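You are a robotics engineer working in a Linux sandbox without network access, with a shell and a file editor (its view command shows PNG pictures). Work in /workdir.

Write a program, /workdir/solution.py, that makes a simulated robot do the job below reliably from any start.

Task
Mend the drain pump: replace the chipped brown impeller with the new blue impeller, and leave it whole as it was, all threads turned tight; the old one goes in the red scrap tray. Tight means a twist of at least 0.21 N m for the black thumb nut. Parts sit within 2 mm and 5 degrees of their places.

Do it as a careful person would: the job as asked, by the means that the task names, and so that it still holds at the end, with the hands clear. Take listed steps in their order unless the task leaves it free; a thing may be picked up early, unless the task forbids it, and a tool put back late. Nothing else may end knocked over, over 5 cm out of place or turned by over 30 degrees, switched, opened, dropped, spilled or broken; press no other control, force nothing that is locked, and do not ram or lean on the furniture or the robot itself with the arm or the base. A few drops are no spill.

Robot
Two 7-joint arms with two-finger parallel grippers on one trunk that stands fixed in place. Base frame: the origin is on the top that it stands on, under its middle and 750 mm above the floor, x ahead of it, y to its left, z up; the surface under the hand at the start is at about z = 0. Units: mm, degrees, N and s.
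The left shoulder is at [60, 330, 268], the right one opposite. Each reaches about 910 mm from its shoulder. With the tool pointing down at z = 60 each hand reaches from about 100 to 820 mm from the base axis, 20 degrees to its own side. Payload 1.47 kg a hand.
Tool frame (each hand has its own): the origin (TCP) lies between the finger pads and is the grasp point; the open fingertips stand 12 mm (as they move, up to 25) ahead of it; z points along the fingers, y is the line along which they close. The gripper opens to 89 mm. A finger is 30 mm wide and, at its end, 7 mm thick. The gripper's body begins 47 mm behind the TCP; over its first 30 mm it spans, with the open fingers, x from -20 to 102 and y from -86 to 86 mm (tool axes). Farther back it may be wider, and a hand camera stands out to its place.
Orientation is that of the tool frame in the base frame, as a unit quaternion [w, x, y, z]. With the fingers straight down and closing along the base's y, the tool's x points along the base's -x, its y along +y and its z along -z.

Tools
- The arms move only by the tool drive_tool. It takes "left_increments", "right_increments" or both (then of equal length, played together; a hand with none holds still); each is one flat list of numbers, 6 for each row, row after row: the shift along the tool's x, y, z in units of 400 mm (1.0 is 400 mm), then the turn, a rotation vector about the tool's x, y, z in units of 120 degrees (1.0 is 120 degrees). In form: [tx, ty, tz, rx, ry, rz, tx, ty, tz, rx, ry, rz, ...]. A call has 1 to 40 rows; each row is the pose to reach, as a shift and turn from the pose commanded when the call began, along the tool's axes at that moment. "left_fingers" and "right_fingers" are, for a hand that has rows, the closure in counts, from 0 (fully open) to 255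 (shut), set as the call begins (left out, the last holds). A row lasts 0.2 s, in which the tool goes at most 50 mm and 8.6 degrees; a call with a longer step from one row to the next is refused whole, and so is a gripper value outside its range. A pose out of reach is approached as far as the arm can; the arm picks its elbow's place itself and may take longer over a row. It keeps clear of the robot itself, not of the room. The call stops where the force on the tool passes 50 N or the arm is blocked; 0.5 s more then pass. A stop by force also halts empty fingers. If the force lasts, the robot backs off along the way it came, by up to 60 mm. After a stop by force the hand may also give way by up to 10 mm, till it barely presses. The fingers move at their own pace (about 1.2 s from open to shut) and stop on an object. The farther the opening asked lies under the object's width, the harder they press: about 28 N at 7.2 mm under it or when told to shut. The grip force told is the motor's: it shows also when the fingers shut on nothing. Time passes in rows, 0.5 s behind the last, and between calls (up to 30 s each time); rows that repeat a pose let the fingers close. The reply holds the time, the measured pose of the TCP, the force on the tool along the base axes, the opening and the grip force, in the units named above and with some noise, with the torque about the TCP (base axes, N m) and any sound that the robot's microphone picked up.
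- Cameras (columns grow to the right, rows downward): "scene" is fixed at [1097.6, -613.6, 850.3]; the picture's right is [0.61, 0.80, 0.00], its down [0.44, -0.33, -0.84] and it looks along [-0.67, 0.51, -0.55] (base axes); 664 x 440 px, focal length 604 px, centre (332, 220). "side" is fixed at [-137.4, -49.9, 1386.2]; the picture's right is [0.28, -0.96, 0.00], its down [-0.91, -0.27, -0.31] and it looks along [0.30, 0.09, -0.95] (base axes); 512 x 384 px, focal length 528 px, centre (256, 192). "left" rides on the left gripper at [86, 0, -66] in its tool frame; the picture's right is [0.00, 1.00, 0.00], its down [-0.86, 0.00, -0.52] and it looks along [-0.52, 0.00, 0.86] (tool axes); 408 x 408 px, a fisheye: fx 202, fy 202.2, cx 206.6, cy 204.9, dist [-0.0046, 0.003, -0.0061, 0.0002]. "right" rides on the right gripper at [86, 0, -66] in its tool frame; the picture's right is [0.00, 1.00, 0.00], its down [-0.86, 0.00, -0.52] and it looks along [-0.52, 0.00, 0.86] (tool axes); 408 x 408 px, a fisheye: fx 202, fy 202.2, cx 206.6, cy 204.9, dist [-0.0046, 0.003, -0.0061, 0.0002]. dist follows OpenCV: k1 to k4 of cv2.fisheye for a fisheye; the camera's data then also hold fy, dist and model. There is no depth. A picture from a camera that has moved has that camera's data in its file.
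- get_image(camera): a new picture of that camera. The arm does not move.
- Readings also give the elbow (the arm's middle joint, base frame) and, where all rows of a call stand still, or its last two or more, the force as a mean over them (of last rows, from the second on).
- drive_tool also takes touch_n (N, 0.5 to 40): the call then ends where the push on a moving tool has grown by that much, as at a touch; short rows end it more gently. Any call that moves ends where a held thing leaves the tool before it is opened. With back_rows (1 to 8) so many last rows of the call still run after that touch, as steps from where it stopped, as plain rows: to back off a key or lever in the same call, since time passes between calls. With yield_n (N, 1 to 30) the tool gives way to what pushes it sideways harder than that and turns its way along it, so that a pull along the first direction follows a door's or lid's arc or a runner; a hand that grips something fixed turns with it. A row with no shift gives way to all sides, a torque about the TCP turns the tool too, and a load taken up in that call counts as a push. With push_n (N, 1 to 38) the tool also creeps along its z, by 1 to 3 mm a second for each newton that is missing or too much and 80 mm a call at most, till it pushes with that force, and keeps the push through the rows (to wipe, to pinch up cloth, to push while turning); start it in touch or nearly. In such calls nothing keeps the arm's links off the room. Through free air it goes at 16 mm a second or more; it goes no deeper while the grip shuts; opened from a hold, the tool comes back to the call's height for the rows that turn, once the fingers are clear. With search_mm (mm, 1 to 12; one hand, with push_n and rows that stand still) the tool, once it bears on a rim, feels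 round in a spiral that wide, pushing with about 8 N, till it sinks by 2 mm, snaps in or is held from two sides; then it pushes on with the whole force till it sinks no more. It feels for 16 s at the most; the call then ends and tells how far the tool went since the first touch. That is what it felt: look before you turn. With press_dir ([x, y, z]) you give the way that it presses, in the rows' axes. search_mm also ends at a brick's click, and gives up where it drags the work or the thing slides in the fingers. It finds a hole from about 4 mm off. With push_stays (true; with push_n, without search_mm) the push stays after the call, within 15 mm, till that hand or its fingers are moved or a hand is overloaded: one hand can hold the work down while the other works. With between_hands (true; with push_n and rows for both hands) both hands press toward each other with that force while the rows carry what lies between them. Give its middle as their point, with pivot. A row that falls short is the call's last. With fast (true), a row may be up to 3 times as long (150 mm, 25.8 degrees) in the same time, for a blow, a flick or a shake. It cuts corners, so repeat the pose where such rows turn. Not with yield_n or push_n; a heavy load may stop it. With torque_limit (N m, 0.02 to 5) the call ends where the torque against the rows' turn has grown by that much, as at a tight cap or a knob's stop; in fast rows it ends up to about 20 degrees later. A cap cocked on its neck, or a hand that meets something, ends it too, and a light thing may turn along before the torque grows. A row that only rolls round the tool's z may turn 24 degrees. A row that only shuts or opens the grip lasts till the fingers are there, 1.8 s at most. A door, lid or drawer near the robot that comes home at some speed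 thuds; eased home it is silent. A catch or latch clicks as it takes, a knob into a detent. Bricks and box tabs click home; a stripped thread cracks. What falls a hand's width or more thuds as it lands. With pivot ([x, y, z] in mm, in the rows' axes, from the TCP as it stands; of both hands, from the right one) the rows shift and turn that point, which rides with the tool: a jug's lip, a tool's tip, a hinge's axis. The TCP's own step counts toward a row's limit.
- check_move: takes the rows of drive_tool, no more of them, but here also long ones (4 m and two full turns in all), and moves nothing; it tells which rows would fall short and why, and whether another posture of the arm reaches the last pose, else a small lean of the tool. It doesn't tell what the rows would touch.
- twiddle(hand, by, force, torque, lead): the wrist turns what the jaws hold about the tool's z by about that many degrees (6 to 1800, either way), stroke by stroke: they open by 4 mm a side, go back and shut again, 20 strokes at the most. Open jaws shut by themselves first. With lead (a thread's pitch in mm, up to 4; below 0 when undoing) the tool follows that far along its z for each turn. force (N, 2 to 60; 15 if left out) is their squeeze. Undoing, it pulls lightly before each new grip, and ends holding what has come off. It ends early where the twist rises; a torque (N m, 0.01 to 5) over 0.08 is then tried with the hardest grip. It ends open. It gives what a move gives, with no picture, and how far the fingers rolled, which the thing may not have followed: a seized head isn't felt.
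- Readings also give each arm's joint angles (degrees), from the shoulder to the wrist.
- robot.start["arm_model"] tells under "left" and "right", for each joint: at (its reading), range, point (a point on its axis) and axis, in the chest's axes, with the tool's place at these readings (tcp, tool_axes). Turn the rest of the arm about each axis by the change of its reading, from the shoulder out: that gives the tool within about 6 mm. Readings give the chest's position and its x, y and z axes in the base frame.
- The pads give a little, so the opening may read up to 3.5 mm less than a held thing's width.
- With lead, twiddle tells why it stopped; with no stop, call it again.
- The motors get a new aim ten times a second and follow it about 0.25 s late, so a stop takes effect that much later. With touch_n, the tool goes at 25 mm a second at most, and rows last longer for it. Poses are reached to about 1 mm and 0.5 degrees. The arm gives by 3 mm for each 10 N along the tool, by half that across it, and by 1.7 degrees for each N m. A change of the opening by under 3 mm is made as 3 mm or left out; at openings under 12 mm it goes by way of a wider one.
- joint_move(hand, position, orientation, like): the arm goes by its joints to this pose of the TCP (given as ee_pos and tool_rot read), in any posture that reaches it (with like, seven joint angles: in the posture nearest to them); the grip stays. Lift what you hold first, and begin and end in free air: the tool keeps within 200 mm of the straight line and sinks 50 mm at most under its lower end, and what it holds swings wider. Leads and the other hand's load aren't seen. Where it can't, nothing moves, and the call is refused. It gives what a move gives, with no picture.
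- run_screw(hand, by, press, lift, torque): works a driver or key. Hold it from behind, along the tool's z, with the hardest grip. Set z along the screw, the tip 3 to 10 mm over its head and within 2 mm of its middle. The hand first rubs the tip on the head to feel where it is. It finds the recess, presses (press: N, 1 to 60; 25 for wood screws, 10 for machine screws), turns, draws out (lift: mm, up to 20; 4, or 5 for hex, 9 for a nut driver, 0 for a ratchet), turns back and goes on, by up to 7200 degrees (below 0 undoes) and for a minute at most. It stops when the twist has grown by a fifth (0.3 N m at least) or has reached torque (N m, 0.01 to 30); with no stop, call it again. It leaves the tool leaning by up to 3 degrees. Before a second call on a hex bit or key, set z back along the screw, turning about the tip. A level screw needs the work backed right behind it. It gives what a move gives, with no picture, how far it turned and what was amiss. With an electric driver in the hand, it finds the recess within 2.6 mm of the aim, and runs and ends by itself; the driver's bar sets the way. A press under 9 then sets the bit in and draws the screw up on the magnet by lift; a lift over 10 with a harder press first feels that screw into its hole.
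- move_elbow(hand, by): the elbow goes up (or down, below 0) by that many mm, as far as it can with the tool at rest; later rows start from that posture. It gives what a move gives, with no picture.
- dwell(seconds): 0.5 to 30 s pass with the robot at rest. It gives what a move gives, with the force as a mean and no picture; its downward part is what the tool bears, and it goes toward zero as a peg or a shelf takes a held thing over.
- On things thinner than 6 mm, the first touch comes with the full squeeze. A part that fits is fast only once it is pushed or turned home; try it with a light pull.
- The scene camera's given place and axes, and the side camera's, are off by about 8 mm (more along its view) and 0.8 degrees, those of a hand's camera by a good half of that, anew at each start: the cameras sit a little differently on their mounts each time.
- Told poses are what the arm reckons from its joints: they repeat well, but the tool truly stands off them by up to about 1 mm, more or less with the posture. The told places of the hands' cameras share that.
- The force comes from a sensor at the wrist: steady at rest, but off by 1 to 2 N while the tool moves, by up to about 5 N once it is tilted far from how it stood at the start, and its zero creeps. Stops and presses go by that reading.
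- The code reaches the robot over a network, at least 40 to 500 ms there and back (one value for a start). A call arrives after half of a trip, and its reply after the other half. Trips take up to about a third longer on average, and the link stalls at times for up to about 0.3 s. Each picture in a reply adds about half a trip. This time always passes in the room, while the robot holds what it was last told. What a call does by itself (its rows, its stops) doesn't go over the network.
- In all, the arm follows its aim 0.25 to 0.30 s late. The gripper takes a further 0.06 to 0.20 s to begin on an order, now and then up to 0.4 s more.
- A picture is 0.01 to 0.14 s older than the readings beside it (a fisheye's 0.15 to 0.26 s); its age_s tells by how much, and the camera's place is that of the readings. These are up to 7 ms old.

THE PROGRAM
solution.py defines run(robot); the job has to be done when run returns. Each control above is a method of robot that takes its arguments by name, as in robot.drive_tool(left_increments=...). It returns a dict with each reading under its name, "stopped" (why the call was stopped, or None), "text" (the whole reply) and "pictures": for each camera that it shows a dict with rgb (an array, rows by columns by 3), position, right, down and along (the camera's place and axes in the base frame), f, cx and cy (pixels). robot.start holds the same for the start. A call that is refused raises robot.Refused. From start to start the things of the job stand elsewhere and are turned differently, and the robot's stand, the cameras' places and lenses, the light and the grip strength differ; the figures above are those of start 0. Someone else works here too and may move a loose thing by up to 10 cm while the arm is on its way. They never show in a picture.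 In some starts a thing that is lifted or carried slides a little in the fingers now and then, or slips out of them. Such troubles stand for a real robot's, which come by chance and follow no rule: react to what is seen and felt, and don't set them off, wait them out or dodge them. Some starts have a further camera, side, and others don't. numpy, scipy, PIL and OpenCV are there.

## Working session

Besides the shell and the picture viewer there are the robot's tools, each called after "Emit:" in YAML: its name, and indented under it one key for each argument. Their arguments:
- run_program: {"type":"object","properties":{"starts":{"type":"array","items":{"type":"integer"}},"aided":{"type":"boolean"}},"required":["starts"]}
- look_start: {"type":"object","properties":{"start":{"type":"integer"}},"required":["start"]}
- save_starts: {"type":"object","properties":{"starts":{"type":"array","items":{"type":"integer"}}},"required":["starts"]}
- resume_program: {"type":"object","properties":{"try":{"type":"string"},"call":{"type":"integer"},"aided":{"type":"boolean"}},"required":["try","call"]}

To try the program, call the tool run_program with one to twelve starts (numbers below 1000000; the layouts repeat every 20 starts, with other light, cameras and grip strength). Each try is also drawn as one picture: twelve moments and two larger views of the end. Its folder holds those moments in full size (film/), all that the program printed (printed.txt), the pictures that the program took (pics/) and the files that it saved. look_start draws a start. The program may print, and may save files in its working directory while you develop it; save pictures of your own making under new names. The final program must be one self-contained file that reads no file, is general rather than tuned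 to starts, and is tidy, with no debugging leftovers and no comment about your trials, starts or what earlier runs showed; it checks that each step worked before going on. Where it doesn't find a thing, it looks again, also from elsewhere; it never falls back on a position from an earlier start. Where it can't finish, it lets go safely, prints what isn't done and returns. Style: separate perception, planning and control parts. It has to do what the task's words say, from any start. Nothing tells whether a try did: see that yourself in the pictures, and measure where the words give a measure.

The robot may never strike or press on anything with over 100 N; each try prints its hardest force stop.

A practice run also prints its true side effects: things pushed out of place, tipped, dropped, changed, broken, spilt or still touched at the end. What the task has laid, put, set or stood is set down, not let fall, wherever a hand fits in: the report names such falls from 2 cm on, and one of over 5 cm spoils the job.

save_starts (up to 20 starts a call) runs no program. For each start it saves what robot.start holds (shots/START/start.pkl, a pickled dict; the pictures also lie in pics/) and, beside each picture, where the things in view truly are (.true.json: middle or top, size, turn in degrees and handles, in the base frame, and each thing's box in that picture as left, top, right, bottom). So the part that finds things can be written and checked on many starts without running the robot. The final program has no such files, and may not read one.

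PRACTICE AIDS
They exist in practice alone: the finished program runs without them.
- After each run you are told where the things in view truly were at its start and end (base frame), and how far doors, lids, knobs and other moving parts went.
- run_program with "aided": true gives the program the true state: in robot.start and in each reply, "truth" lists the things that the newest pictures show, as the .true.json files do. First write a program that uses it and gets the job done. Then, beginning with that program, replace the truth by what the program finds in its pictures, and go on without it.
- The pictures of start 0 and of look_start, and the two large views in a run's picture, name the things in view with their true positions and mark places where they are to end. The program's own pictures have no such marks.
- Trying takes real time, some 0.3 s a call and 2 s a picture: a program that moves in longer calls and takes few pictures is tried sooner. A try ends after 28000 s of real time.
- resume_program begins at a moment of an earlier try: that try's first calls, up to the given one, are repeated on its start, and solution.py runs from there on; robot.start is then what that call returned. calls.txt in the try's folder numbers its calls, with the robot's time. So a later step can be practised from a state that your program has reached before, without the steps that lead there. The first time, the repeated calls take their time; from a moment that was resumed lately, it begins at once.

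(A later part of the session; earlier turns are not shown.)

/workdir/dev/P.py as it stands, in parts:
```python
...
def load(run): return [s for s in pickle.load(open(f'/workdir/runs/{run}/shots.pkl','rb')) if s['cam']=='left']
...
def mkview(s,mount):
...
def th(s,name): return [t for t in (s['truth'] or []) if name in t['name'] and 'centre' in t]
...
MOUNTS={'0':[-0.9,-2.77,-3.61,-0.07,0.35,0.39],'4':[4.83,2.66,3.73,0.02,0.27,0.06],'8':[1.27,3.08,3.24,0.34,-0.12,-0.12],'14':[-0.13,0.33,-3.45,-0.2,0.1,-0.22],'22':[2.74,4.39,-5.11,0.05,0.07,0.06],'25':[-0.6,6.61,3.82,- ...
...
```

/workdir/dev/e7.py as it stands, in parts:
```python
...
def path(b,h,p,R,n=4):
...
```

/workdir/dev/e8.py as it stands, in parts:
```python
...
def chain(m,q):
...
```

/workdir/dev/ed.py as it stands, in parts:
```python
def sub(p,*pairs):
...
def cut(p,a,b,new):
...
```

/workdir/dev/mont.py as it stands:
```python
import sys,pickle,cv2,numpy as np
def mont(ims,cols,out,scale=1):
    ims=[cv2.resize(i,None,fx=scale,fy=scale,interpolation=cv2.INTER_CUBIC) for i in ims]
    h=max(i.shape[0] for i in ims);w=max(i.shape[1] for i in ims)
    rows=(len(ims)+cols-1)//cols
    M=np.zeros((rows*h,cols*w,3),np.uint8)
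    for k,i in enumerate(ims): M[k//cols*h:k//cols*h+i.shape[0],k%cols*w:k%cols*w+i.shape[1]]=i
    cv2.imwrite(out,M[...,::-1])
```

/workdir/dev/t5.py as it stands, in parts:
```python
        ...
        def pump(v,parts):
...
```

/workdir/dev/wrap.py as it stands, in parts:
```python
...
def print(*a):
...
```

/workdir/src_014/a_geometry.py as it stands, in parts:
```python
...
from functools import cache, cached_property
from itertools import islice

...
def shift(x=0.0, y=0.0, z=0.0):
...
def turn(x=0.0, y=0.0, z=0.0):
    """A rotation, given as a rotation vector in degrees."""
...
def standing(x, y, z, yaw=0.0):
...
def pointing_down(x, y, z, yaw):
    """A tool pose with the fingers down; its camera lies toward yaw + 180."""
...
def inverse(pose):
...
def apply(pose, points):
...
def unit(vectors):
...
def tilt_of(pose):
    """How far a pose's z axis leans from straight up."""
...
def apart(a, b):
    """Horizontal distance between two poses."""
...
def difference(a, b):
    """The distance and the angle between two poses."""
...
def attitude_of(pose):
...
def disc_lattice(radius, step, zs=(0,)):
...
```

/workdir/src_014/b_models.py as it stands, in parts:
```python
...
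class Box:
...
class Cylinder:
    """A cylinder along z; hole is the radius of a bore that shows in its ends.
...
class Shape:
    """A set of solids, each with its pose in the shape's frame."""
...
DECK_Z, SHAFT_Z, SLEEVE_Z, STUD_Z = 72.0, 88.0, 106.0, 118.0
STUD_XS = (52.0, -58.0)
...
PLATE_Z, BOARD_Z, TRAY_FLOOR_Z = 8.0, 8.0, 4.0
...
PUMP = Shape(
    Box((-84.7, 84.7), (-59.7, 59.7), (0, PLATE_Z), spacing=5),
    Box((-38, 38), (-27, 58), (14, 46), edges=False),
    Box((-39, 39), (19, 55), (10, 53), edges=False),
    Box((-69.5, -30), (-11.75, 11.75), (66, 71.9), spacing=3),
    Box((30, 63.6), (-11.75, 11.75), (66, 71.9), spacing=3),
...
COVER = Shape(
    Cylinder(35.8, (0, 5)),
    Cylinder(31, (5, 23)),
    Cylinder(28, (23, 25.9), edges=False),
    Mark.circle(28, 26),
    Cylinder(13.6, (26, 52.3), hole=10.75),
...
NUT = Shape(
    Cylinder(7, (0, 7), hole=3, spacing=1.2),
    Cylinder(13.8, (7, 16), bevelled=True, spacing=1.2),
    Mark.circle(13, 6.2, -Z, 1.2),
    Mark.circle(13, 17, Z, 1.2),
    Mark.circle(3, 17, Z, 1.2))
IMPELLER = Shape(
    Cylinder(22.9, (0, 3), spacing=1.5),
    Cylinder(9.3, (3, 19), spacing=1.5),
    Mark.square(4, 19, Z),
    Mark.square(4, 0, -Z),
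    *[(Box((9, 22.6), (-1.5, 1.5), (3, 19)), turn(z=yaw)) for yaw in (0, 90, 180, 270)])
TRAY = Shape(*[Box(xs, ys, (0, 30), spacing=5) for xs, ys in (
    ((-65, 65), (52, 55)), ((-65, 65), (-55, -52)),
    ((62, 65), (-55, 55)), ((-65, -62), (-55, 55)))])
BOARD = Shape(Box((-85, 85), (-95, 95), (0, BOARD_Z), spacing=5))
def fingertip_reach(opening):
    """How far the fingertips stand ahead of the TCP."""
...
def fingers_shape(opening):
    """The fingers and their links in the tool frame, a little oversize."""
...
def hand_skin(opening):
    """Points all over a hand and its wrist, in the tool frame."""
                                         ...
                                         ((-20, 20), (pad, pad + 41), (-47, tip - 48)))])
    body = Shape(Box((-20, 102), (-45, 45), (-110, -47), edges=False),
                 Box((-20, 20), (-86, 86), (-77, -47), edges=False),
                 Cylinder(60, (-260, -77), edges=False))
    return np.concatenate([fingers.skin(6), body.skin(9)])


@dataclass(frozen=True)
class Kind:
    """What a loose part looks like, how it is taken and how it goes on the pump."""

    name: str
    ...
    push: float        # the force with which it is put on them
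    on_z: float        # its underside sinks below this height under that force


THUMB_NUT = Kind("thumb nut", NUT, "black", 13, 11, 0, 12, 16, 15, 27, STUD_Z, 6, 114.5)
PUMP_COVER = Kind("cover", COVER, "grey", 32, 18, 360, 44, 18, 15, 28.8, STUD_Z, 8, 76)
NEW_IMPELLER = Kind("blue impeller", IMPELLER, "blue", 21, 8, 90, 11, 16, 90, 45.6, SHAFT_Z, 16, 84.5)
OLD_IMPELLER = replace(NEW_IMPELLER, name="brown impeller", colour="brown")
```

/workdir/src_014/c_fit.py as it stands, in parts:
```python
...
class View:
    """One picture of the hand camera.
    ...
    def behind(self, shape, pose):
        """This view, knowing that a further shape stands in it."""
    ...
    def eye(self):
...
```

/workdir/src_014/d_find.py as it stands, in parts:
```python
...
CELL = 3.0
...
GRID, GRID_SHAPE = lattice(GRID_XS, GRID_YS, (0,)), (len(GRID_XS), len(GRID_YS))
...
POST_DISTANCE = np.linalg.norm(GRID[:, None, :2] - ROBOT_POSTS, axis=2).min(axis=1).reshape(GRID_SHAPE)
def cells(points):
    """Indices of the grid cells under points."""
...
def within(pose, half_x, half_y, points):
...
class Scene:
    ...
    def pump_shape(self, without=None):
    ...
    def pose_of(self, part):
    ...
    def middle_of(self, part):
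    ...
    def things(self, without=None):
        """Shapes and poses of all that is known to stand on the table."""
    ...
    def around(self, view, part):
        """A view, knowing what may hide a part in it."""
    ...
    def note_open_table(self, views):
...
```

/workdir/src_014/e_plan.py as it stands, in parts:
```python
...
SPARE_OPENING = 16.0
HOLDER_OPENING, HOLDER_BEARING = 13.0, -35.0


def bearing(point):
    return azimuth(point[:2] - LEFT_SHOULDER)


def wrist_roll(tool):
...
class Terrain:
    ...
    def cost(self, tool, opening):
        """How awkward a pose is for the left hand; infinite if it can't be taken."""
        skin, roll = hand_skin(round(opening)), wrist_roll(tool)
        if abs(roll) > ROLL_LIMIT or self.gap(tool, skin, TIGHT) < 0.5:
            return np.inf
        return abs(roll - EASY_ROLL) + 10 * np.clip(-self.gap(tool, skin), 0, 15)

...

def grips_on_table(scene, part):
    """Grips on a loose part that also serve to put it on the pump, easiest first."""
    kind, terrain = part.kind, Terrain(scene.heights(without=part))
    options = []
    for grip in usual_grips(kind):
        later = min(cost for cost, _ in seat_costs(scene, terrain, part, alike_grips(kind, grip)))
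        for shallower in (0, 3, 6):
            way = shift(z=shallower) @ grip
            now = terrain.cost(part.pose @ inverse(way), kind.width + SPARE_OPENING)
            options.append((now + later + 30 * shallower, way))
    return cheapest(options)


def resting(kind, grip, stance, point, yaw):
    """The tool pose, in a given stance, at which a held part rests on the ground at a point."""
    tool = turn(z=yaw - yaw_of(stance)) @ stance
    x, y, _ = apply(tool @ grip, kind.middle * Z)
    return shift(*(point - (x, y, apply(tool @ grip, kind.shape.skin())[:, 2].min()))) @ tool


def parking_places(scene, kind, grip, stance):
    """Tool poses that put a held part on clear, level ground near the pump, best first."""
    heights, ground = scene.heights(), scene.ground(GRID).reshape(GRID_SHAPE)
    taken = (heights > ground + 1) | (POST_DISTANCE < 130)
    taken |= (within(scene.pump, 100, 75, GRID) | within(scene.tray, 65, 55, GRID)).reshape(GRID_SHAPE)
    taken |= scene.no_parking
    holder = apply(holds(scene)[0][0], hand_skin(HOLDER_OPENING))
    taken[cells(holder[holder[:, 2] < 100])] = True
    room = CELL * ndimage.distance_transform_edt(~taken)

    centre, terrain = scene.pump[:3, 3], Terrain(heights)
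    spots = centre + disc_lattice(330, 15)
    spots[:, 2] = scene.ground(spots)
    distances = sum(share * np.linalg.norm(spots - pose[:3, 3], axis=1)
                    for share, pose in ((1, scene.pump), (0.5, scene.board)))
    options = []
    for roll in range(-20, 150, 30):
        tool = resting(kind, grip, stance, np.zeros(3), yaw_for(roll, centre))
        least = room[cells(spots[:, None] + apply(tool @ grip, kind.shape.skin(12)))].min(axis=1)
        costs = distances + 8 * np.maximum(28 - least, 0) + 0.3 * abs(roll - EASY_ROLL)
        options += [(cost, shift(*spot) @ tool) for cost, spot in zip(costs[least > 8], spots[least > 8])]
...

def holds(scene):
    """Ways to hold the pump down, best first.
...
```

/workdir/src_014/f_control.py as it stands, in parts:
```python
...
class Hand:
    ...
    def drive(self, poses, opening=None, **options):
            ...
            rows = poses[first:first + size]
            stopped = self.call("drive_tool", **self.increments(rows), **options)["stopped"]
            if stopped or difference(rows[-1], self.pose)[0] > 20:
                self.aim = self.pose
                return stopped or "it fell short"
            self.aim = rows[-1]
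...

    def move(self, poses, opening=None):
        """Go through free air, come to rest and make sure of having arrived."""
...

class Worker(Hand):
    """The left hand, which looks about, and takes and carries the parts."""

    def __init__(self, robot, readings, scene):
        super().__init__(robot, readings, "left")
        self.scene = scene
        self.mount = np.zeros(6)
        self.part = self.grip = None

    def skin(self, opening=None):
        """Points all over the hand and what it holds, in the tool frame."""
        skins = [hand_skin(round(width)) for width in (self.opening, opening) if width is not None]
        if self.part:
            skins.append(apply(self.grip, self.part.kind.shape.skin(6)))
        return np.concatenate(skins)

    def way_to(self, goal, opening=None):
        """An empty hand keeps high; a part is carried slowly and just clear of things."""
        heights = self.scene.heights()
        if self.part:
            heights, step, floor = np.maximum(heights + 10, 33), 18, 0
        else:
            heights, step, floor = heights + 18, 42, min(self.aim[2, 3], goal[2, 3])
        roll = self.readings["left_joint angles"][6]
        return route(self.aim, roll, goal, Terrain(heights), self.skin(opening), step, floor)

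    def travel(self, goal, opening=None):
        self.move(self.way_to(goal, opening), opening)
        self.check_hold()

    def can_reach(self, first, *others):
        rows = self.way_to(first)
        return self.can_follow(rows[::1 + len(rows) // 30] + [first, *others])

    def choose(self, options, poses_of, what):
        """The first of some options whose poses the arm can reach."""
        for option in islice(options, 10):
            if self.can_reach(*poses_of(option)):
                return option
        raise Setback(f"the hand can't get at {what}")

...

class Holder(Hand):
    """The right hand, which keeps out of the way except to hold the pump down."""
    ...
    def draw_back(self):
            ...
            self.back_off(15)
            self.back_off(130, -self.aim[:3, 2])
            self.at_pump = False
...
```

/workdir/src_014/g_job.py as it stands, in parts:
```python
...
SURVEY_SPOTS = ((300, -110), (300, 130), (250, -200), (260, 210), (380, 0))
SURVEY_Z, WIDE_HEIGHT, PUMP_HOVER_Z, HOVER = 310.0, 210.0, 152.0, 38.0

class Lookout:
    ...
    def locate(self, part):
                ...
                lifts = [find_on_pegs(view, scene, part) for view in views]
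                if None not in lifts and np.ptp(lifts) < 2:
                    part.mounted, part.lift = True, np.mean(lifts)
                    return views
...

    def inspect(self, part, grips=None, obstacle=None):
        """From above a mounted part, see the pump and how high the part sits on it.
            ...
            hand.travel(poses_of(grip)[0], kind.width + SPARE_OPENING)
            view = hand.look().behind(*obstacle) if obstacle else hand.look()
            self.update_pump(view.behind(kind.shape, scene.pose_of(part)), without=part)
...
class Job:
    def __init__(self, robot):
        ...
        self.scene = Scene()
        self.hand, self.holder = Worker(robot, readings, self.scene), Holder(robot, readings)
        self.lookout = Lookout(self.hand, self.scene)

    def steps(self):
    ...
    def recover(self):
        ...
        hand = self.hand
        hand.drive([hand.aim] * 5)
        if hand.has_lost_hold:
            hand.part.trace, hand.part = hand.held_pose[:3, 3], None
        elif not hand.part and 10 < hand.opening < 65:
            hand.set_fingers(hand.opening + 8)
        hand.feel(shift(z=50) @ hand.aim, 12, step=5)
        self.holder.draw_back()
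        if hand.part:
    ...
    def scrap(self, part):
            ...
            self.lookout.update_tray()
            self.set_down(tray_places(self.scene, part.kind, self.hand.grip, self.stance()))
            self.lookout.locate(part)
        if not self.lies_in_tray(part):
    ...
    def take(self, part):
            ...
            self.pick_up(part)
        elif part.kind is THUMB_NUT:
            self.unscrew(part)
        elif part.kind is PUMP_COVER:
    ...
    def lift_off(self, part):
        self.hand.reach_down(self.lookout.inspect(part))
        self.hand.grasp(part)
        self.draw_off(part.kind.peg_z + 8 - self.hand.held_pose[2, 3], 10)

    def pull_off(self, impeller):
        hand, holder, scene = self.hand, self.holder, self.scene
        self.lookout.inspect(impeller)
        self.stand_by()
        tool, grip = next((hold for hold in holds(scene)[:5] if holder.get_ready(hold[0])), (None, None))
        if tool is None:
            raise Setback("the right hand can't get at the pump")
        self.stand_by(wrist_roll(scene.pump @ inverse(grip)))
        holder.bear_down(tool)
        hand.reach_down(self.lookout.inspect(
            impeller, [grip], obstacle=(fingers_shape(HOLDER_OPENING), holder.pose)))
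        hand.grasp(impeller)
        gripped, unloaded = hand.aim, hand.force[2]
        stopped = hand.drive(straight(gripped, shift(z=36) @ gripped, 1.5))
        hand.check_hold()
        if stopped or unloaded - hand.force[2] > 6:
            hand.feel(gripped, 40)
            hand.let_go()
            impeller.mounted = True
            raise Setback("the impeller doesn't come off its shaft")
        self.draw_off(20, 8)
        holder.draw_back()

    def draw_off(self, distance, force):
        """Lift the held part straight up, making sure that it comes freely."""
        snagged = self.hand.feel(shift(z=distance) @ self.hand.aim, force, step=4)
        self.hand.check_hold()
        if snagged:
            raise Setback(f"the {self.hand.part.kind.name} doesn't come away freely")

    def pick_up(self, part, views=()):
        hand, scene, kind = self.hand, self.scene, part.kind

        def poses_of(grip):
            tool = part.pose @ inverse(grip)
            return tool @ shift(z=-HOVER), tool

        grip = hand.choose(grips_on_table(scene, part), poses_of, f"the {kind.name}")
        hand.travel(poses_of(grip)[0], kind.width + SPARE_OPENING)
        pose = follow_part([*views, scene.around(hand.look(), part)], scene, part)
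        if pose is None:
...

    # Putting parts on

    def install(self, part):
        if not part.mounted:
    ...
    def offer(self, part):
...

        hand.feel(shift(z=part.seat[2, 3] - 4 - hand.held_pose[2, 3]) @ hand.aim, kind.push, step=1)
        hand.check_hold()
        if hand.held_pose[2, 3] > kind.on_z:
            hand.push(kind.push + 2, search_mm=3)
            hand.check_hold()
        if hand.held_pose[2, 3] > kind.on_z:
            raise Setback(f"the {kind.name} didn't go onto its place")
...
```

```bash
cd /workdir; cat > dev/edit15.py <<'EOF'
import sys; sys.path.insert(0,'/workdir/dev')
from ed import *
sub('src/a_geometry.py','from itertools import islice','from itertools import chain, islice, product')
sub('src/b_models.py',
'''    body = Shape(Box((-20, 102), (-45, 45), (-110, -47), edges=False),
                 Box((-20, 20), (-86, 86), (-77, -47), edges=False),
                 Cylinder(60, (-260, -77), edges=False))
    return np.concatenate([fingers.skin(6), body.skin(9)])
''','''    body = Shape(Box((-23, 107), (-45, 45), (-110, -47), edges=False),
                 Box((-20, 20), (-86, 86), (-77, -47), edges=False))
    return np.concatenate([fingers.skin(6), body.skin(9), Cylinder(60, (-350, -77)).skin(13)])
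''',
'@dataclass(frozen=True)\nclass Kind','@dataclass(frozen=True, eq=False)\nclass Kind',
'''    on_z: float        # its underside sinks below this height under that force
''','''    on_z: float        # its underside sinks below this height under that force
    knobs: tuple       # frames and widths of the round features that can be pinched across
''')
cut('src/b_models.py','THUMB_NUT = Kind(','OLD_IMPELLER','''THUMB_NUT = Kind(
    "thumb nut", NUT, "black", bulk=13, middle=11, period=0,
    grip_z=12, grip_depth=16, grip_step=15, width=27, peg_z=STUD_Z, push=6, on_z=114.5,
    knobs=((shift(z=12), 27.6), (shift(z=9), 27.6)))
PUMP_COVER = Kind(
    "cover", COVER, "grey", bulk=32, middle=18, period=360,
    grip_z=44, grip_depth=18, grip_step=15, width=28.8, peg_z=STUD_Z, push=8, on_z=76,
    knobs=((shift(z=44), 27.2), (shift(z=2.5), 71.6), (shift(z=14), 62),
           (shift(0, -48, 13.5) @ turn(x=90), 19.8), *((shift(x, 0, 17), 17.8) for x in STUD_XS)))
NEW_IMPELLER = Kind(
    "blue impeller", IMPELLER, "blue", bulk=21, middle=8, period=90,
    grip_z=11, grip_depth=16, grip_step=90, width=45.6, peg_z=SHAFT_Z, push=16, on_z=84.5,
    knobs=((shift(z=2), 45.8), (shift(z=10), 45.4)))
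''')

# ---- planning
sub('src/e_plan.py',
'''HOLDER_OPENING, HOLDER_BEARING = 13.0, -35.0
''','''HOLDER_OPENING, HOLDER_BEARING = 13.0, -35.0
HOVER = 38.0
PITCHES, LEVEL_JAWS, LAST_FALL = range(-40, 70, 5), 0.35, 5.0
STANCES = [pointing_down(0, 0, 0, 0) @ turn(y=pitch) @ turn(x=bank)
           for pitch in PITCHES for bank in (0, -10, 10, -20, 20)]
UPS = np.array([stance[2, :3] for stance in STANCES])
''',
'''        skin, roll = hand_skin(round(opening)), wrist_roll(tool)
        if abs(roll) > ROLL_LIMIT or self.gap(tool, skin, TIGHT) < 0.5:
''','''        skin, roll = hand_skin(round(opening)), wrist_roll(tool)
        if abs(roll) > ROLL_LIMIT or tilt_of(tool) < 110 or self.gap(tool, skin, TIGHT) < 0.5:
''')
cut('src/e_plan.py','def grips_on_table(','def holds(','''def grips_on_table(scene, part):
    """Grips on a loose part that also serve to put it on the pump, easiest first."""
    kind, terrain = part.kind, Terrain(scene.heights(without=part))
    options = []
    for grip in usual_grips(kind):
        later = min(cost for cost, _ in seat_costs(scene, terrain, part, alike_grips(kind, grip)))
        for shallower in (0, 3, 6):
            way = shift(z=shallower) @ grip
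            now = pick_cost(terrain, part, part.pose @ inverse(way), kind.width)
            options.append((now + later + 30 * shallower, way))
    return cheapest(options)


def pick_cost(terrain, part, tool, width):
    """How awkward it is to reach in along the fingers, shut them and draw a loose part out."""
    cost = terrain.cost(tool, width + SPARE_OPENING)
    if cost == np.inf or terrain.gap(tool, hand_skin(round(width)), TIGHT) < 0.5:
        return np.inf
    drawn_out = shift(*-HOVER * tool[:3, 2]) @ part.pose
    gaps = [terrain.gap(tool @ shift(z=-back), hand_skin(round(width + SPARE_OPENING)), TIGHT)
            for back in (HOVER / 2, HOVER)]
    return cost if min(*gaps, 6 + terrain.gap(drawn_out, part.kind.shape.skin(6), TIGHT)) > 0 else np.inf


def pads_meet(points, width):
    """Whether both pads close on a part, given by points in the tool frame, and nothing else does."""
    across, ahead = np.abs(points[:, 0]), points[:, 2] - fingertip_reach(width)
    swept = points[(across < 17) & (ahead < 1.5), 1]
    padded = points[(across < 14) & (ahead < -2) & (ahead > -35), 1]
    return (points[:, 2].min() > -42 and len(padded) > 0 and np.abs(swept).max() < width / 2 + 1
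            and min(padded.max(), -padded.min()) > width / 2 - 0.5)


def pinches(part):
    """Ways to pinch a loose part with about level jaws: how unsure each is, its grip, its width."""
    kind = part.kind
    for (knob, width), swing in product(kind.knobs, range(0, 360, 10)):
        jaws = knob @ turn(z=swing)
        x_up, y_up, z_up = (part.pose @ jaws)[2, :3]
        if abs(y_up) > LEVEL_JAWS:
            continue
        down = np.degrees(np.arctan2(-x_up, -z_up))
        lever = np.linalg.norm(knob[:3, 3] - kind.middle * Z)
        for pitch, x, depth in product(PITCHES[::2], (0, -10, 10), (16, 9, 4)):
            grip = inverse(jaws @ turn(y=down + pitch) @ shift(x, 0, depth - fingertip_reach(width)))
            if pads_meet(apply(grip, kind.shape.skin()), width):
                yield abs(x) + 2 * (16 - depth) + 0.3 * abs(pitch) + 60 * abs(y_up) + lever / 2, grip, width


def any_grips(scene, part, righting):
    """Grips and their widths for a part that lies anyhow, best first.

    With `righting` those come first in which it can be set down the most upright.
    """
    terrain, options, offered = Terrain(scene.heights(without=part)), [], []
    for unsureness, grip, width in pinches(part):
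        cost = unsureness + 0.2 * pick_cost(terrain, part, part.pose @ inverse(grip), width)
        if righting and cost < np.inf:
            cost += 2 * max(10, tilt_of(best_stance(part.kind, grip, width) @ grip))
        options.append((cost, (grip, width)))
    for grip, width in cheapest(options):
        if all(difference(grip, other)[1] > 18 for other in offered):
            offered.append(grip)
            yield grip, width


@cache
def hand_bottoms(opening):
    return (hand_skin(opening) @ UPS.T).min(axis=0)


def best_stance(kind, grip, width):
    """The attitude of the tool that sets a held part down the most upright."""
    falls = (apply(grip, kind.shape.skin(6)) @ UPS.T).min(axis=0) - hand_bottoms(round(width))
    tilts = np.degrees(np.arccos(np.clip(UPS @ grip[:3, 2], -1, 1)))
    return STANCES[np.argmin(tilts + 2 * np.maximum(falls + 2, 0) + 180 * (falls > LAST_FALL))]


def resting(kind, grip, width, stance, yaw):
    """The tool pose at which a held part lies on level ground at the origin, or just over it."""
    tool = turn(z=yaw) @ stance
    x, y, _ = apply(tool @ grip, kind.middle * Z)
    bottom = min(apply(tool @ grip, kind.shape.skin())[:, 2].min(),
                 apply(tool, hand_skin(round(width)))[:, 2].min() - 1)
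    return shift(-x, -y, -bottom) @ tool


def parking_places(scene, kind, grip, width):
    """Tool poses that put a held part on clear, level ground near the pump, best first."""
    heights, ground = scene.heights(), scene.ground(GRID).reshape(GRID_SHAPE)
    taken = (heights > ground + 1) | (POST_DISTANCE < 130) | scene.no_parking
    near = within(scene.pump, 100, 75, GRID) | within(scene.tray, 65, 55, GRID)
    for part in scene.parts:
        if part.pose is not None:
            near |= np.linalg.norm((GRID - scene.middle_of(part))[:, :2], axis=1) < 45
    taken |= near.reshape(GRID_SHAPE)
    holder = apply(holds(scene)[0][0], hand_skin(HOLDER_OPENING))
    taken[cells(holder[holder[:, 2] < 100])] = True
    room = CELL * ndimage.distance_transform_edt(~taken)

    centre, terrain, stance = scene.pump[:3, 3], Terrain(heights), best_stance(kind, grip, width)
    wanted = 28 if tilt_of(stance @ grip) < 20 else 60
    spots = centre + disc_lattice(330, 15)
    spots[:, 2] = scene.ground(spots)
    distances = sum(share * np.linalg.norm(spots - pose[:3, 3], axis=1)
                    for share, pose in ((1, scene.pump), (0.5, scene.board)))
    easy_roll = EASY_ROLL if tilt_of(stance) > 150 else 0
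    options = []
    for roll in range(-80, 150, 30):
        tool = resting(kind, grip, width, stance, yaw_for(roll, centre))
        under = spots[:, None] + apply(tool @ grip, kind.shape.skin(12))
        least = room[cells(under)].min(axis=1)
        fits = (least > 8) & (np.ptp(ground[cells(under)], axis=1) == 0)
        costs = distances + 8 * np.maximum(wanted - least, 0) + 0.3 * abs(roll - easy_roll)
        options += [(cost, shift(*spot) @ tool) for cost, spot in zip(costs[fits], spots[fits])]
    offered, opening = [], round(width + SPARE_OPENING)
    for tool in cheapest(options):
        if (all(max(difference(tool, other)) > 40 for other in offered)
                and terrain.cost(tool, opening) < np.inf and terrain.gap(tool, hand_skin(opening)) > 0
                and terrain.gap(tool @ shift(z=-HOVER), hand_skin(opening)) > 0):
            offered.append(tool)
            yield tool


def tray_places(scene, kind, grip, width):
    """Tool poses that put a held part in the middle of the tray, best first."""
    terrain, floor = Terrain(scene.heights()), shift(*apply(scene.tray, TRAY_FLOOR_Z * Z))
    tools = [floor @ resting(kind, grip, width, pointing_down(0, 0, 0, 0), yaw)
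             for yaw in range(0, 360, 15)]
    return cheapest((terrain.cost(tool, width + SPARE_OPENING), tool) for tool in tools)


''')

# ---- control
sub('src/f_control.py',
'''            stopped = self.call("drive_tool", **self.increments(rows), **options)["stopped"]
            if stopped or''','''            stopped = self.call("drive_tool", **self.increments(rows), **options)["stopped"]
            if stopped and "left the tool" in stopped:
                stopped = self.carry_on(rows, options)
            if stopped or''',
'''    def move(self, poses, opening=None):''','''    def carry_on(self, rows, options):
        """Something seemed to leave a hand. Let the fingers show whether a part is lost, then go on."""
        self.aim = self.pose
        self.call("dwell", seconds=1.5)
        nearest = np.argmin([sum(difference(row, self.aim)) for row in rows])
        return self.call("drive_tool", **self.increments(rows[nearest:]), **options)["stopped"]

    def move(self, poses, opening=None):''')
cut('src/f_control.py','class Worker(Hand):','class Holder(Hand):','''class Worker(Hand):
    """The left hand, which looks about, and takes and carries the parts."""

    def __init__(self, robot, readings, scene, holder):
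        super().__init__(robot, readings, "left")
        self.scene, self.holder = scene, holder
        self.mount = np.zeros(6)
        self.part = self.grip = self.width = None

    def call(self, control, **arguments):
        """With every reply, make sure that a carried part is still there."""
        reply = super().call(control, **arguments)
        if self.part and self.opening < 0.4 * self.width:
            part, self.part, self.aim = self.part, None, self.pose
            part.trace = self.held_pose[:3, 3]
            raise Setback(f"the {part.kind.name} slipped out of the fingers")
        return reply

    @property
    def held_pose(self):
        return self.pose @ self.grip

    def skin(self, opening=None):
        """Points all over the hand and what it holds, in the tool frame."""
        skins = [hand_skin(round(width)) for width in (self.opening, opening) if width is not None]
        if self.part:
            skins.append(apply(self.grip, self.part.kind.shape.skin(6)))
        return np.concatenate(skins)

    def way_to(self, goal, opening=None):
        """An empty hand keeps high; a part is carried slowly and just clear of things."""
        heights = self.scene.heights()
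        if not self.holder.at_rest:
            points = apply(self.holder.pose, hand_skin(HOLDER_OPENING))
            np.maximum.at(heights, cells(points), points[:, 2])
        if self.part:
            heights, step, floor = np.maximum(heights + 10, 33), 18, 0
        else:
            heights, step, floor = heights + 18, 42, min(self.aim[2, 3], goal[2, 3])
        roll = self.readings["left_joint angles"][6]
        return route(self.aim, roll, goal, Terrain(heights), self.skin(opening), step, floor)

    def travel(self, goal, opening=None):
        """Go to a pose; while the other hand is at the pump, feel the last way down."""
        rows = self.way_to(goal, opening)
        if self.holder.at_pump:
            self.move(rows[:1 + np.argmax([apart(row, goal) < 0.01 for row in rows])], opening)
            if self.feel(goal, 6, step=5):
                raise Setback("the hands are in each other's way")
        else:
            self.move(rows, opening)

    def can_reach(self, first, *others):
        rows = self.way_to(first)
        return self.can_follow(rows[::1 + len(rows) // 30] + [first, *others])

    def choose(self, options, poses_of, what):
        """The first of some options whose poses the arm can reach."""
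        for option in islice(options, 30):
            if self.can_reach(*poses_of(option)):
                return option
        raise Setback(f"the hand can't get at {what}")

    def view(self):
        picture = self.call("get_image", camera="left")["pictures"]["left"]
        view = View(picture, self.pose, self.opening, self.mount)
        return view.behind(fingers_shape(HOLDER_OPENING), self.holder.pose)

    def look(self):
        view = self.view()
        return view.behind(self.part.kind.shape, self.held_pose) if self.part else view

    def look_from(self, tool):
        self.travel(tool)
        return self.look()

    def reach_down(self, tool):
        """Bring the open fingers round a part, along their length."""
        above = tool @ shift(z=apply(inverse(tool), self.pose[:3, 3])[2])
        if max(difference(self.aim, above)) > 2:
            self.settle(above)
        if self.feel(tool, 6, step=5):
            raise Setback("the fingers met something on their way down")

    def grasp(self, part, width):
        pose = self.scene.pose_of(part)
        self.set_fingers(0)
        if abs(self.opening - width) > 5:
            self.set_fingers(width + SPARE_OPENING)
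            raise Setback(f"the fingers didn't close on the {part.kind.name} as they should")
        self.note_hold(part, inverse(self.pose) @ pose)

    def note_hold(self, part, grip):
        self.part, self.grip, self.width = part, grip, self.opening
        part.mounted, part.pose = False, None

    def measure_grip(self, may_have_slid):
        """See how the part sits in the fingers; gives the view."""
        view, kind = self.view(), self.part.kind
        grip = find_in_hand(view, kind, self.grip, may_have_slid)
        if grip is not None:
            self.grip = grip
        return view.behind(kind.shape, self.held_pose)

    def let_go(self):
        """Open the fingers and draw them back; gives the pose in which the part was left."""
        pose, self.part = self.held_pose, None
        self.set_fingers(self.width + SPARE_OPENING)
        self.back_off(HOVER, -self.aim[:3, 2])
        return pose

    def twiddle(self, **arguments):
        stopped = self.call("twiddle", hand="left", **arguments)["stopped"]
        self.aim = self.pose
        return stopped or ""


''')
sub('src/f_control.py','self.back_off(130, -self.aim[:3, 2])','self.back_off(200, -self.aim[:3, 2])')

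# ---- job
sub('src/g_job.py',
'SURVEY_Z, WIDE_HEIGHT, PUMP_HOVER_Z, HOVER = 310.0, 210.0, 152.0, 38.0','SURVEY_Z, WIDE_HEIGHT, PUMP_HOVER_Z = 310.0, 210.0, 152.0',
'''                if None not in lifts and np.ptp(lifts) < 2:
''','''                if None not in lifts and np.ptp(lifts) < 2 and max(lifts) < part.kind.on_z - part.seat[2, 3]:
''',
'def inspect(self, part, grips=None, obstacle=None):','def inspect(self, part, grips=None):',
'''hand.look().behind(*obstacle) if obstacle else hand.look()''','hand.look()',
'''        self.hand, self.holder = Worker(robot, readings, self.scene), Holder(robot, readings)
        self.lookout = Lookout(self.hand, self.scene)
''','''        self.holder = Holder(robot, readings)
        self.hand = Worker(robot, readings, self.scene, self.holder)
        self.lookout = Lookout(self.hand, self.scene)
        self.failed_picks, self.holds_tried = [], 0
''',
'''        hand.drive([hand.aim] * 5)
        if hand.has_lost_hold:
            hand.part.trace, hand.part = hand.held_pose[:3, 3], None
        elif not hand.part and 10 < hand.opening < 65:
            hand.set_fingers(hand.opening + 8)
        hand.feel(shift(z=50) @ hand.aim, 12, step=5)
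''','''        hand.feel(hand.aim @ shift(z=-50), 12, step=5)
''',
'''            self.set_down(tray_places(self.scene, part.kind, self.hand.grip, self.stance()))
''','''            self.set_down(tray_places(self.scene, part.kind, self.hand.grip, self.hand.width))
''',
'''        self.hand.grasp(part)
        self.draw_off(part''','''        self.hand.grasp(part, part.kind.width)
        self.draw_off(part''')
cut('src/g_job.py','    def pull_off(self','    # Putting parts on','''    def pull_off(self, impeller):
        hand, holder, scene = self.hand, self.holder, self.scene
        self.lookout.inspect(impeller)
        self.stand_by()
        options = holds(scene)[self.holds_tried % 5:][:5]
        self.holds_tried += 2
        tool, grip = next((hold for hold in options if holder.get_ready(hold[0])), (None, None))
        if tool is None:
            raise Setback("the right hand can't get at the pump")
        self.stand_by(wrist_roll(scene.pump @ inverse(grip)))
        holder.bear_down(tool)
        hand.reach_down(self.lookout.inspect(impeller, [grip]))
        hand.grasp(impeller, impeller.kind.width)
        gripped, unloaded = hand.aim, hand.force[2]
        if hand.drive(straight(gripped, shift(z=36) @ gripped, 1.5)) or unloaded - hand.force[2] > 6:
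            hand.feel(gripped, 40)
            hand.let_go()
            impeller.mounted = True
            raise Setback("the impeller doesn't come off its shaft")
        self.draw_off(20, 8)
        holder.draw_back()

    def draw_off(self, distance, force, direction=Z):
        """Draw the held part straight out, making sure that it comes freely."""
        if self.hand.feel(shift(*distance * direction) @ self.hand.aim, force, step=4):
            raise Setback(f"the {self.hand.part.kind.name} doesn't come away freely")

    def pick_up(self, part, views=()):
        """Take a loose part. Tells whether it is then held fit to go on the pump."""
        hand, scene, kind = self.hand, self.scene, part.kind

        def poses_of(option):
            tool = part.pose @ inverse(option[0])
            return tool @ shift(z=-HOVER), tool

        def untried(option):
            return all(max(difference(poses_of(option)[1], tool)) > 15 for tool in self.failed_picks)

        fit_grips = [(grip, kind.width) for grip in grips_on_table(scene, part)[:12]]
        options = chain(fit_grips, any_grips(scene, part, righting=part is not scene.old))
        option = hand.choose(filter(untried, options), poses_of, f"the {kind.name}")
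        hand.travel(poses_of(option)[0], option[1] + SPARE_OPENING)
        pose = follow_part([*views, scene.around(hand.look(), part)], scene, part)
        self.failed_picks.append(poses_of(option)[1])
        if pose is None:
            raise Setback(f"the {kind.name} no longer lies where it was seen")
        part.pose = pose
        hand.reach_down(poses_of(option)[1])
        hand.grasp(part, option[1])
        self.failed_picks.pop()
        hand.measure_grip(may_have_slid=False)
        self.draw_off(15 if tilt_of(hand.aim) > 165 else HOVER, 8, -hand.aim[:3, 2])
        return any(option is fit for fit in fit_grips)

    def park(self):
        hand = self.hand
        self.set_down(parking_places(self.scene, hand.part.kind, hand.grip, hand.width))

    def set_down(self, places):
        hand, part = self.hand, self.hand.part
        tool = hand.choose(places, lambda tool: (shift(z=20) @ tool, tool), "a place to put it down")
        hand.travel(shift(z=20) @ tool)
        if not hand.feel(shift(z=-12) @ tool, TOUCH_FORCE) or hand.pose[2, 3] - tool[2, 3] > 10:
            self.scene.no_parking[cells(apply(tool, hand.skin()[hand.skin()[:, 2] > 0]))] = True
            raise Setback(f"the {part.kind.name} didn't come to rest at the height of the ground")
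        hand.let_go()
        part.pose = tool @ hand.grip

''')
cut('src/g_job.py','    def install(self','        if part.kind is THUMB_NUT:\n            self.screw','''    def fetch(self, part):
        """Get a loose part into the hand, first setting it upright and clear if need be."""
        for _ in range(5):
            views = self.lookout.locate(part)
            if part.mounted or self.pick_up(part, views):
                return
            self.park()
        raise Setback(f"the {part.kind.name} won't be set upright")

    def install(self, part):
        if not part.mounted:
            self.fetch(part)
        if not part.mounted:
            self.offer(part)
''')
sub('src/g_job.py','''kind.push, step=1)
        hand.check_hold()
''','''kind.push, step=1)
''','''search_mm=3)
            hand.check_hold()
''','''search_mm=3)
''')
EOF
python3 dev/edit15.py; grep -n "check_hold\|has_lost\|stance()" src/*.py; cat build.sh; cat dev/layouts.json | head -c 900
```

```text
#!/bin/bash
# build.sh            -> final solution.py
# build.sh dev [x.py] -> with the dev wrapper (and an extra experiment)
cd /workdir
cat src/[a-h]_*.py > solution.py
if [ "$1" = dev ]; then cat dev/wrap.py >> solution.py; [ -n "$2" ] && cat "$2" >> solution.py; fi
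python -m py_compile solution.py && wc -l solution.py
[[260, -135, -94], [218, -201, -35], [288, -138, -45], [328, -230, -144], [225, -263, -98], [246, -156, -26], [223, -248, -73], [179, -165, -89], [162, -151, -141], [337, -180, -121], [334, -239, -103], [276, -202, -110], [283, -192, -76], [238, -147, -142], [355, -180, -80], [250, -139, -138], [217, -235, -59], [349, -165, -56], [316, -129, -67], [268, -219, -102]]
```

```bash
cd /workdir/dev; cat > t8.py <<'EOF'
from P import *
from scipy.spatial import ConvexHull
rng=np.random.default_rng(int(sys.argv[1]) if len(sys.argv)>1 else 0)
COM={'thumb nut':[0,0,10.5],'cover':[0,-2,18],'blue impeller':[0,0,7]}
def settle(kind,R):
    P=kind.shape.skin(); P=P[ConvexHull(P).vertices]-COM[kind.name]
    u=R[2,:3].copy(); f=lambda u:-(u@P.T).min(-1)
    for s in (0.03,0.03,0.01,0.003):
        for _ in range(80):
            c=unit(u+s*rng.normal(size=(60,3))); b=c[f(c).argmin()]
            if f(b)<f(u)-1e-6: u=b
    cur=R[:3,:3]@u; ax=np.cross(cur,Z); a=np.degrees(np.arctan2(np.linalg.norm(ax),cur[2]))
    return turn(*unit(ax)*a)@attitude_of(R)
def drop(sc,kind,R,xy):
    R=settle(kind,R); T=shift(*xy,0)@shift(*-apply(R,kind.middle*Z))@R; p=apply(T,kind.shape.skin()); g=sc.ground(p)
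    return shift(z=g.max()-p[:,2].min())@T
def scene_of(k):
    S=load('009_start'+k); mount=np.array(MOUNTS[k]); sc=Scene()
    V=[mkview(s,mount) for s in S if s['tag'] in('over','pump')]
    sc.pump=find_pump(V[:1],sc.pump_shape()); sc.board=find_rectangle(V[:1],BOARD,'wood',.6); sc.tray=find_rectangle(V[:1],TRAY,'red',.45)
    sc.note_open_table(V); b=th(S[0],'blue')[0]; sc.new.pose=standing(*b['centre'][:2],8,b['yaw']); return sc
def inside(shape,pose,pts):
    for solid,at in shape.solids:
        q=apply(inverse(pose@at),pts)
        if isinstance(solid,Box) and ((q>solid.bounds[:,0])&(q<solid.bounds[:,1])).all(1).any(): return True
        if isinstance(solid,Cylinder) and ((np.hypot(q[:,0],q[:,1])<solid.radius)&(q[:,2]>solid.zs[0])&(q[:,2]<solid.zs[1])).any(): return True
    return False
if __name__=='__main__':
  for k in sys.argv[3:]:
    base=scene_of(k)
    for trial in range(9):
        sc=copy.copy(base); sc.parts=[copy.copy(p) for p in base.parts]; sc.nuts=sc.parts[:2]; sc.cover,sc.old,sc.new=sc.parts[2:]
        part=[sc.nuts[0],sc.cover,sc.new][trial%3]; part.mounted=False
        if part is not sc.nuts[0]: sc.nuts[0].mounted=sc.nuts[1].mounted=sc.cover.mounted=False
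        for _ in range(100):
            R=np.eye(4); R[:3,:3]=Rotation.random(random_state=rng).as_matrix(); loc=rng.uniform(-1,1,2)*float(sys.argv[2])
            part.pose=drop(sc,part.kind,R,apply(sc.pump,[*loc,0])[:2])
            if not inside(Shape(*PUMP.solids[1:]),sc.pump,apply(part.pose,part.kind.shape.skin())): break
        out=[]
        for it in range(5):
            t=time.time(); tl=tilt_of(part.pose)
            if grips_on_table(sc,part): out.append('%.0f FIT'%tl); break
            G=list(islice(any_grips(sc,part,True),30))
            if not G: out.append('%.0f NONE'%tl); break
            g,w=G[0]; tool=part.pose@inverse(g); keep=part.pose; part.pose=None; t1=time.time()
            Pk=list(islice(parking_places(sc,part.kind,g,w),3))
            if not Pk: out.append('NOPARK'); break
            T=Pk[0]@g; pitch=lambda T:np.degrees(np.arctan2(T[2,0],-T[2,2]))
            out.append('%.0f [n%d w%.0f p%.0f->%.0f fall %.0f res %.0f %.0fs %.0fs]'%(tl,len(G),w,pitch(tool),pitch(Pk[0]),(lambda p:(p[:,2]-sc.ground(p)).min())(apply(T,part.kind.shape.skin())),tilt_of(T),t1-t,time.time()-t1))
            part.pose=drop(sc,part.kind,T,apply(T,part.kind.middle*Z)[:2])
        print(k,part.kind.name[:5],loc.round(),*out,flush=True)
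EOF
timeout 550 python3 t8.py 0 130 0 8 > /tmp/a.txt 2>&1 & timeout 550 python3 t8.py 1 90 4 14; wait; cat /tmp/a.txt
```

```text
4 thumb [ 36. -80.] 180 NONE
4 cover [ 70. -80.] 142 NONE
4 blue  [89. 38.] 110 NONE
4 thumb [ 28. -78.] 90 NONE
4 cover [-77. -70.] 141 [n13 w72 p10->-42 fall 0 res 93 2s 0s] 90 [n19 w27 p-20->65 fall 0 res 5 2s 1s] 0 FIT
4 blue  [-70.  16.] 180 NONE
4 thumb [-73.  78.] 180 [n6 w28 p-0->66 fall 0 res 113 1s 0s] 180 [n30 w28 p60->-35 fall 5 res 85 1s 0s] 90 [n10 w28 p60->-20 fall 5 res 10 0s 0s] 0 FIT
4 cover [81. 72.] 121 [n30 w20 p-20->66 fall 0 res 36 2s 0s] 0 FIT
4 blue  [-71.  87.] 110 [n10 w46 p10->-35 fall 1 res 65 1s 0s] 0 FIT
14 thumb [ 25. -90.] 180 [n7 w28 p50->-35 fall 4 res 95 1s 0s] 90 [n7 w28 p60->-20 fall 5 res 10 0s 0s] 0 FIT
14 cover [-90.  76.] 0 FIT
14 blue  [68. 33.] 0 NONE
14 thumb [-55.  43.] 180 NONE
14 cover [89. 75.] 0 FIT
14 blue  [-60. -26.] 110 NONE
14 thumb [-61.   3.] 45 NONE
14 cover [  6. -80.] 0 FIT
14 blue  [ 13. -77.] 110 [n5 w46 p-30->65 fall -0 res 16 0s 0s] 0 FIT
0 thumb [ 81. 107.] 0 FIT
0 cover [ 90. -36.] 121 [n10 w20 p-20->66 fall 0 res 32 1s 1s] 0 FIT
0 blue  [ 28. 114.] 180 [n30 w46 p-40->65 fall 5 res 75 2s 0s] 110 [n19 w46 p-10->60 fall 6 res 40 1s 0s] 0 FIT
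0 thumb [100. 117.] 90 [n14 w28 p-10->65 fall 5 res 15 1s 0s] 0 FIT
0 cover [-11. -99.] 121 [n24 w20 p-40->66 fall -0 res 21 3s 1s] 0 FIT
0 blue  [-129. -114.] 110 [n6 w46 p10->-40 fall 0 res 60 0s 0s] 0 FIT
0 thumb [75. 78.] 90 [n4 w28 p-20->65 fall 4 res 5 0s 0s] 0 FIT
0 cover [ 110. -106.] 90 [n4 w72 p40->66 fall 0 res 64 1s 1s] 0 FIT
0 blue  [-112.  130.] 0 FIT
8 thumb [-52. -49.] 180 NONE
8 cover [-114.   12.] 0 [n18 w27 p-30->-30 fall -0 res 0 5s 1s] 0 FIT
8 blue  [116. 127.] 0 NONE
8 thumb [128. 103.] 45 NONE
8 cover [119. 109.] 0 NONE
8 blue  [-119.  -12.] 180 [n28 w46 p-30->65 fall 0 res 85 2s 0s] 110 [n16 w46 p-10->65 fall 4 res 35 1s 0s] 0 FIT
8 thumb [-36. -59.] 180 NONE
8 cover [-117.   75.] 90 [n9 w27 p50->-40 fall -0 res 0 1s 0s] 0 FIT
8 blue  [-17.  82.] 0 [n2 w45 p-10->-10 fall 0 res 0 1s 0s] 0 FIT
```

```bash
cd /workdir; ./build.sh dev; cat > dev/names.py <<'EOF'
import ast,builtins,sys
src=open('/workdir/solution.py').read(); t=ast.parse(src)
defined=set(dir(builtins)); used={}; attrs=set(); attr_used=set(); tops=set()
for n in ast.walk(t):
    if isinstance(n,(ast.FunctionDef,ast.ClassDef)): defined.add(n.name); attrs.add(n.name)
    elif isinstance(n,ast.arg): defined.add(n.arg)
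    elif isinstance(n,ast.alias): defined.add((n.asname or n.name).split('.')[0]); tops.add((n.asname or n.name).split('.')[0])
    elif isinstance(n,ast.ExceptHandler) and n.name: defined.add(n.name)
    elif isinstance(n,ast.Name):
        if isinstance(n.ctx,ast.Store): defined.add(n.id); tops.add(n.id)
        else: used.setdefault(n.id,n.lineno)
    elif isinstance(n,ast.Attribute):
        (attrs if isinstance(n.ctx,ast.Store) else attr_used).add(n.attr)
print('undefined',{k:v for k,v in used.items() if k not in defined})
print('unused',sorted(x for x in (attrs|tops) if x not in used and x not in attr_used and not x.startswith('_')))
own=[(n.attr,n.lineno) for n in ast.walk(t) if isinstance(n,ast.Attribute) and ast.unparse(n.value).split('.')[-1] in('self','hand','holder','scene','lookout','part','kind','view','terrain') and n.attr not in attrs and n.attr not in tops]
print('unknown attrs',own)
print('long',[i+1 for i,l in enumerate(src.split('\n')) if len(l)>104][:40])
EOF
python3 dev/names.py
```

```text
2065 solution.py
undefined {}
unused ['attitude_of']
unknown attrs []
long [1153, 1178, 1686, 2011, 2017, 2023, 2025, 2027, 2028, 2030, 2031, 2038, 2040, 2048, 2049, 2054]
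```

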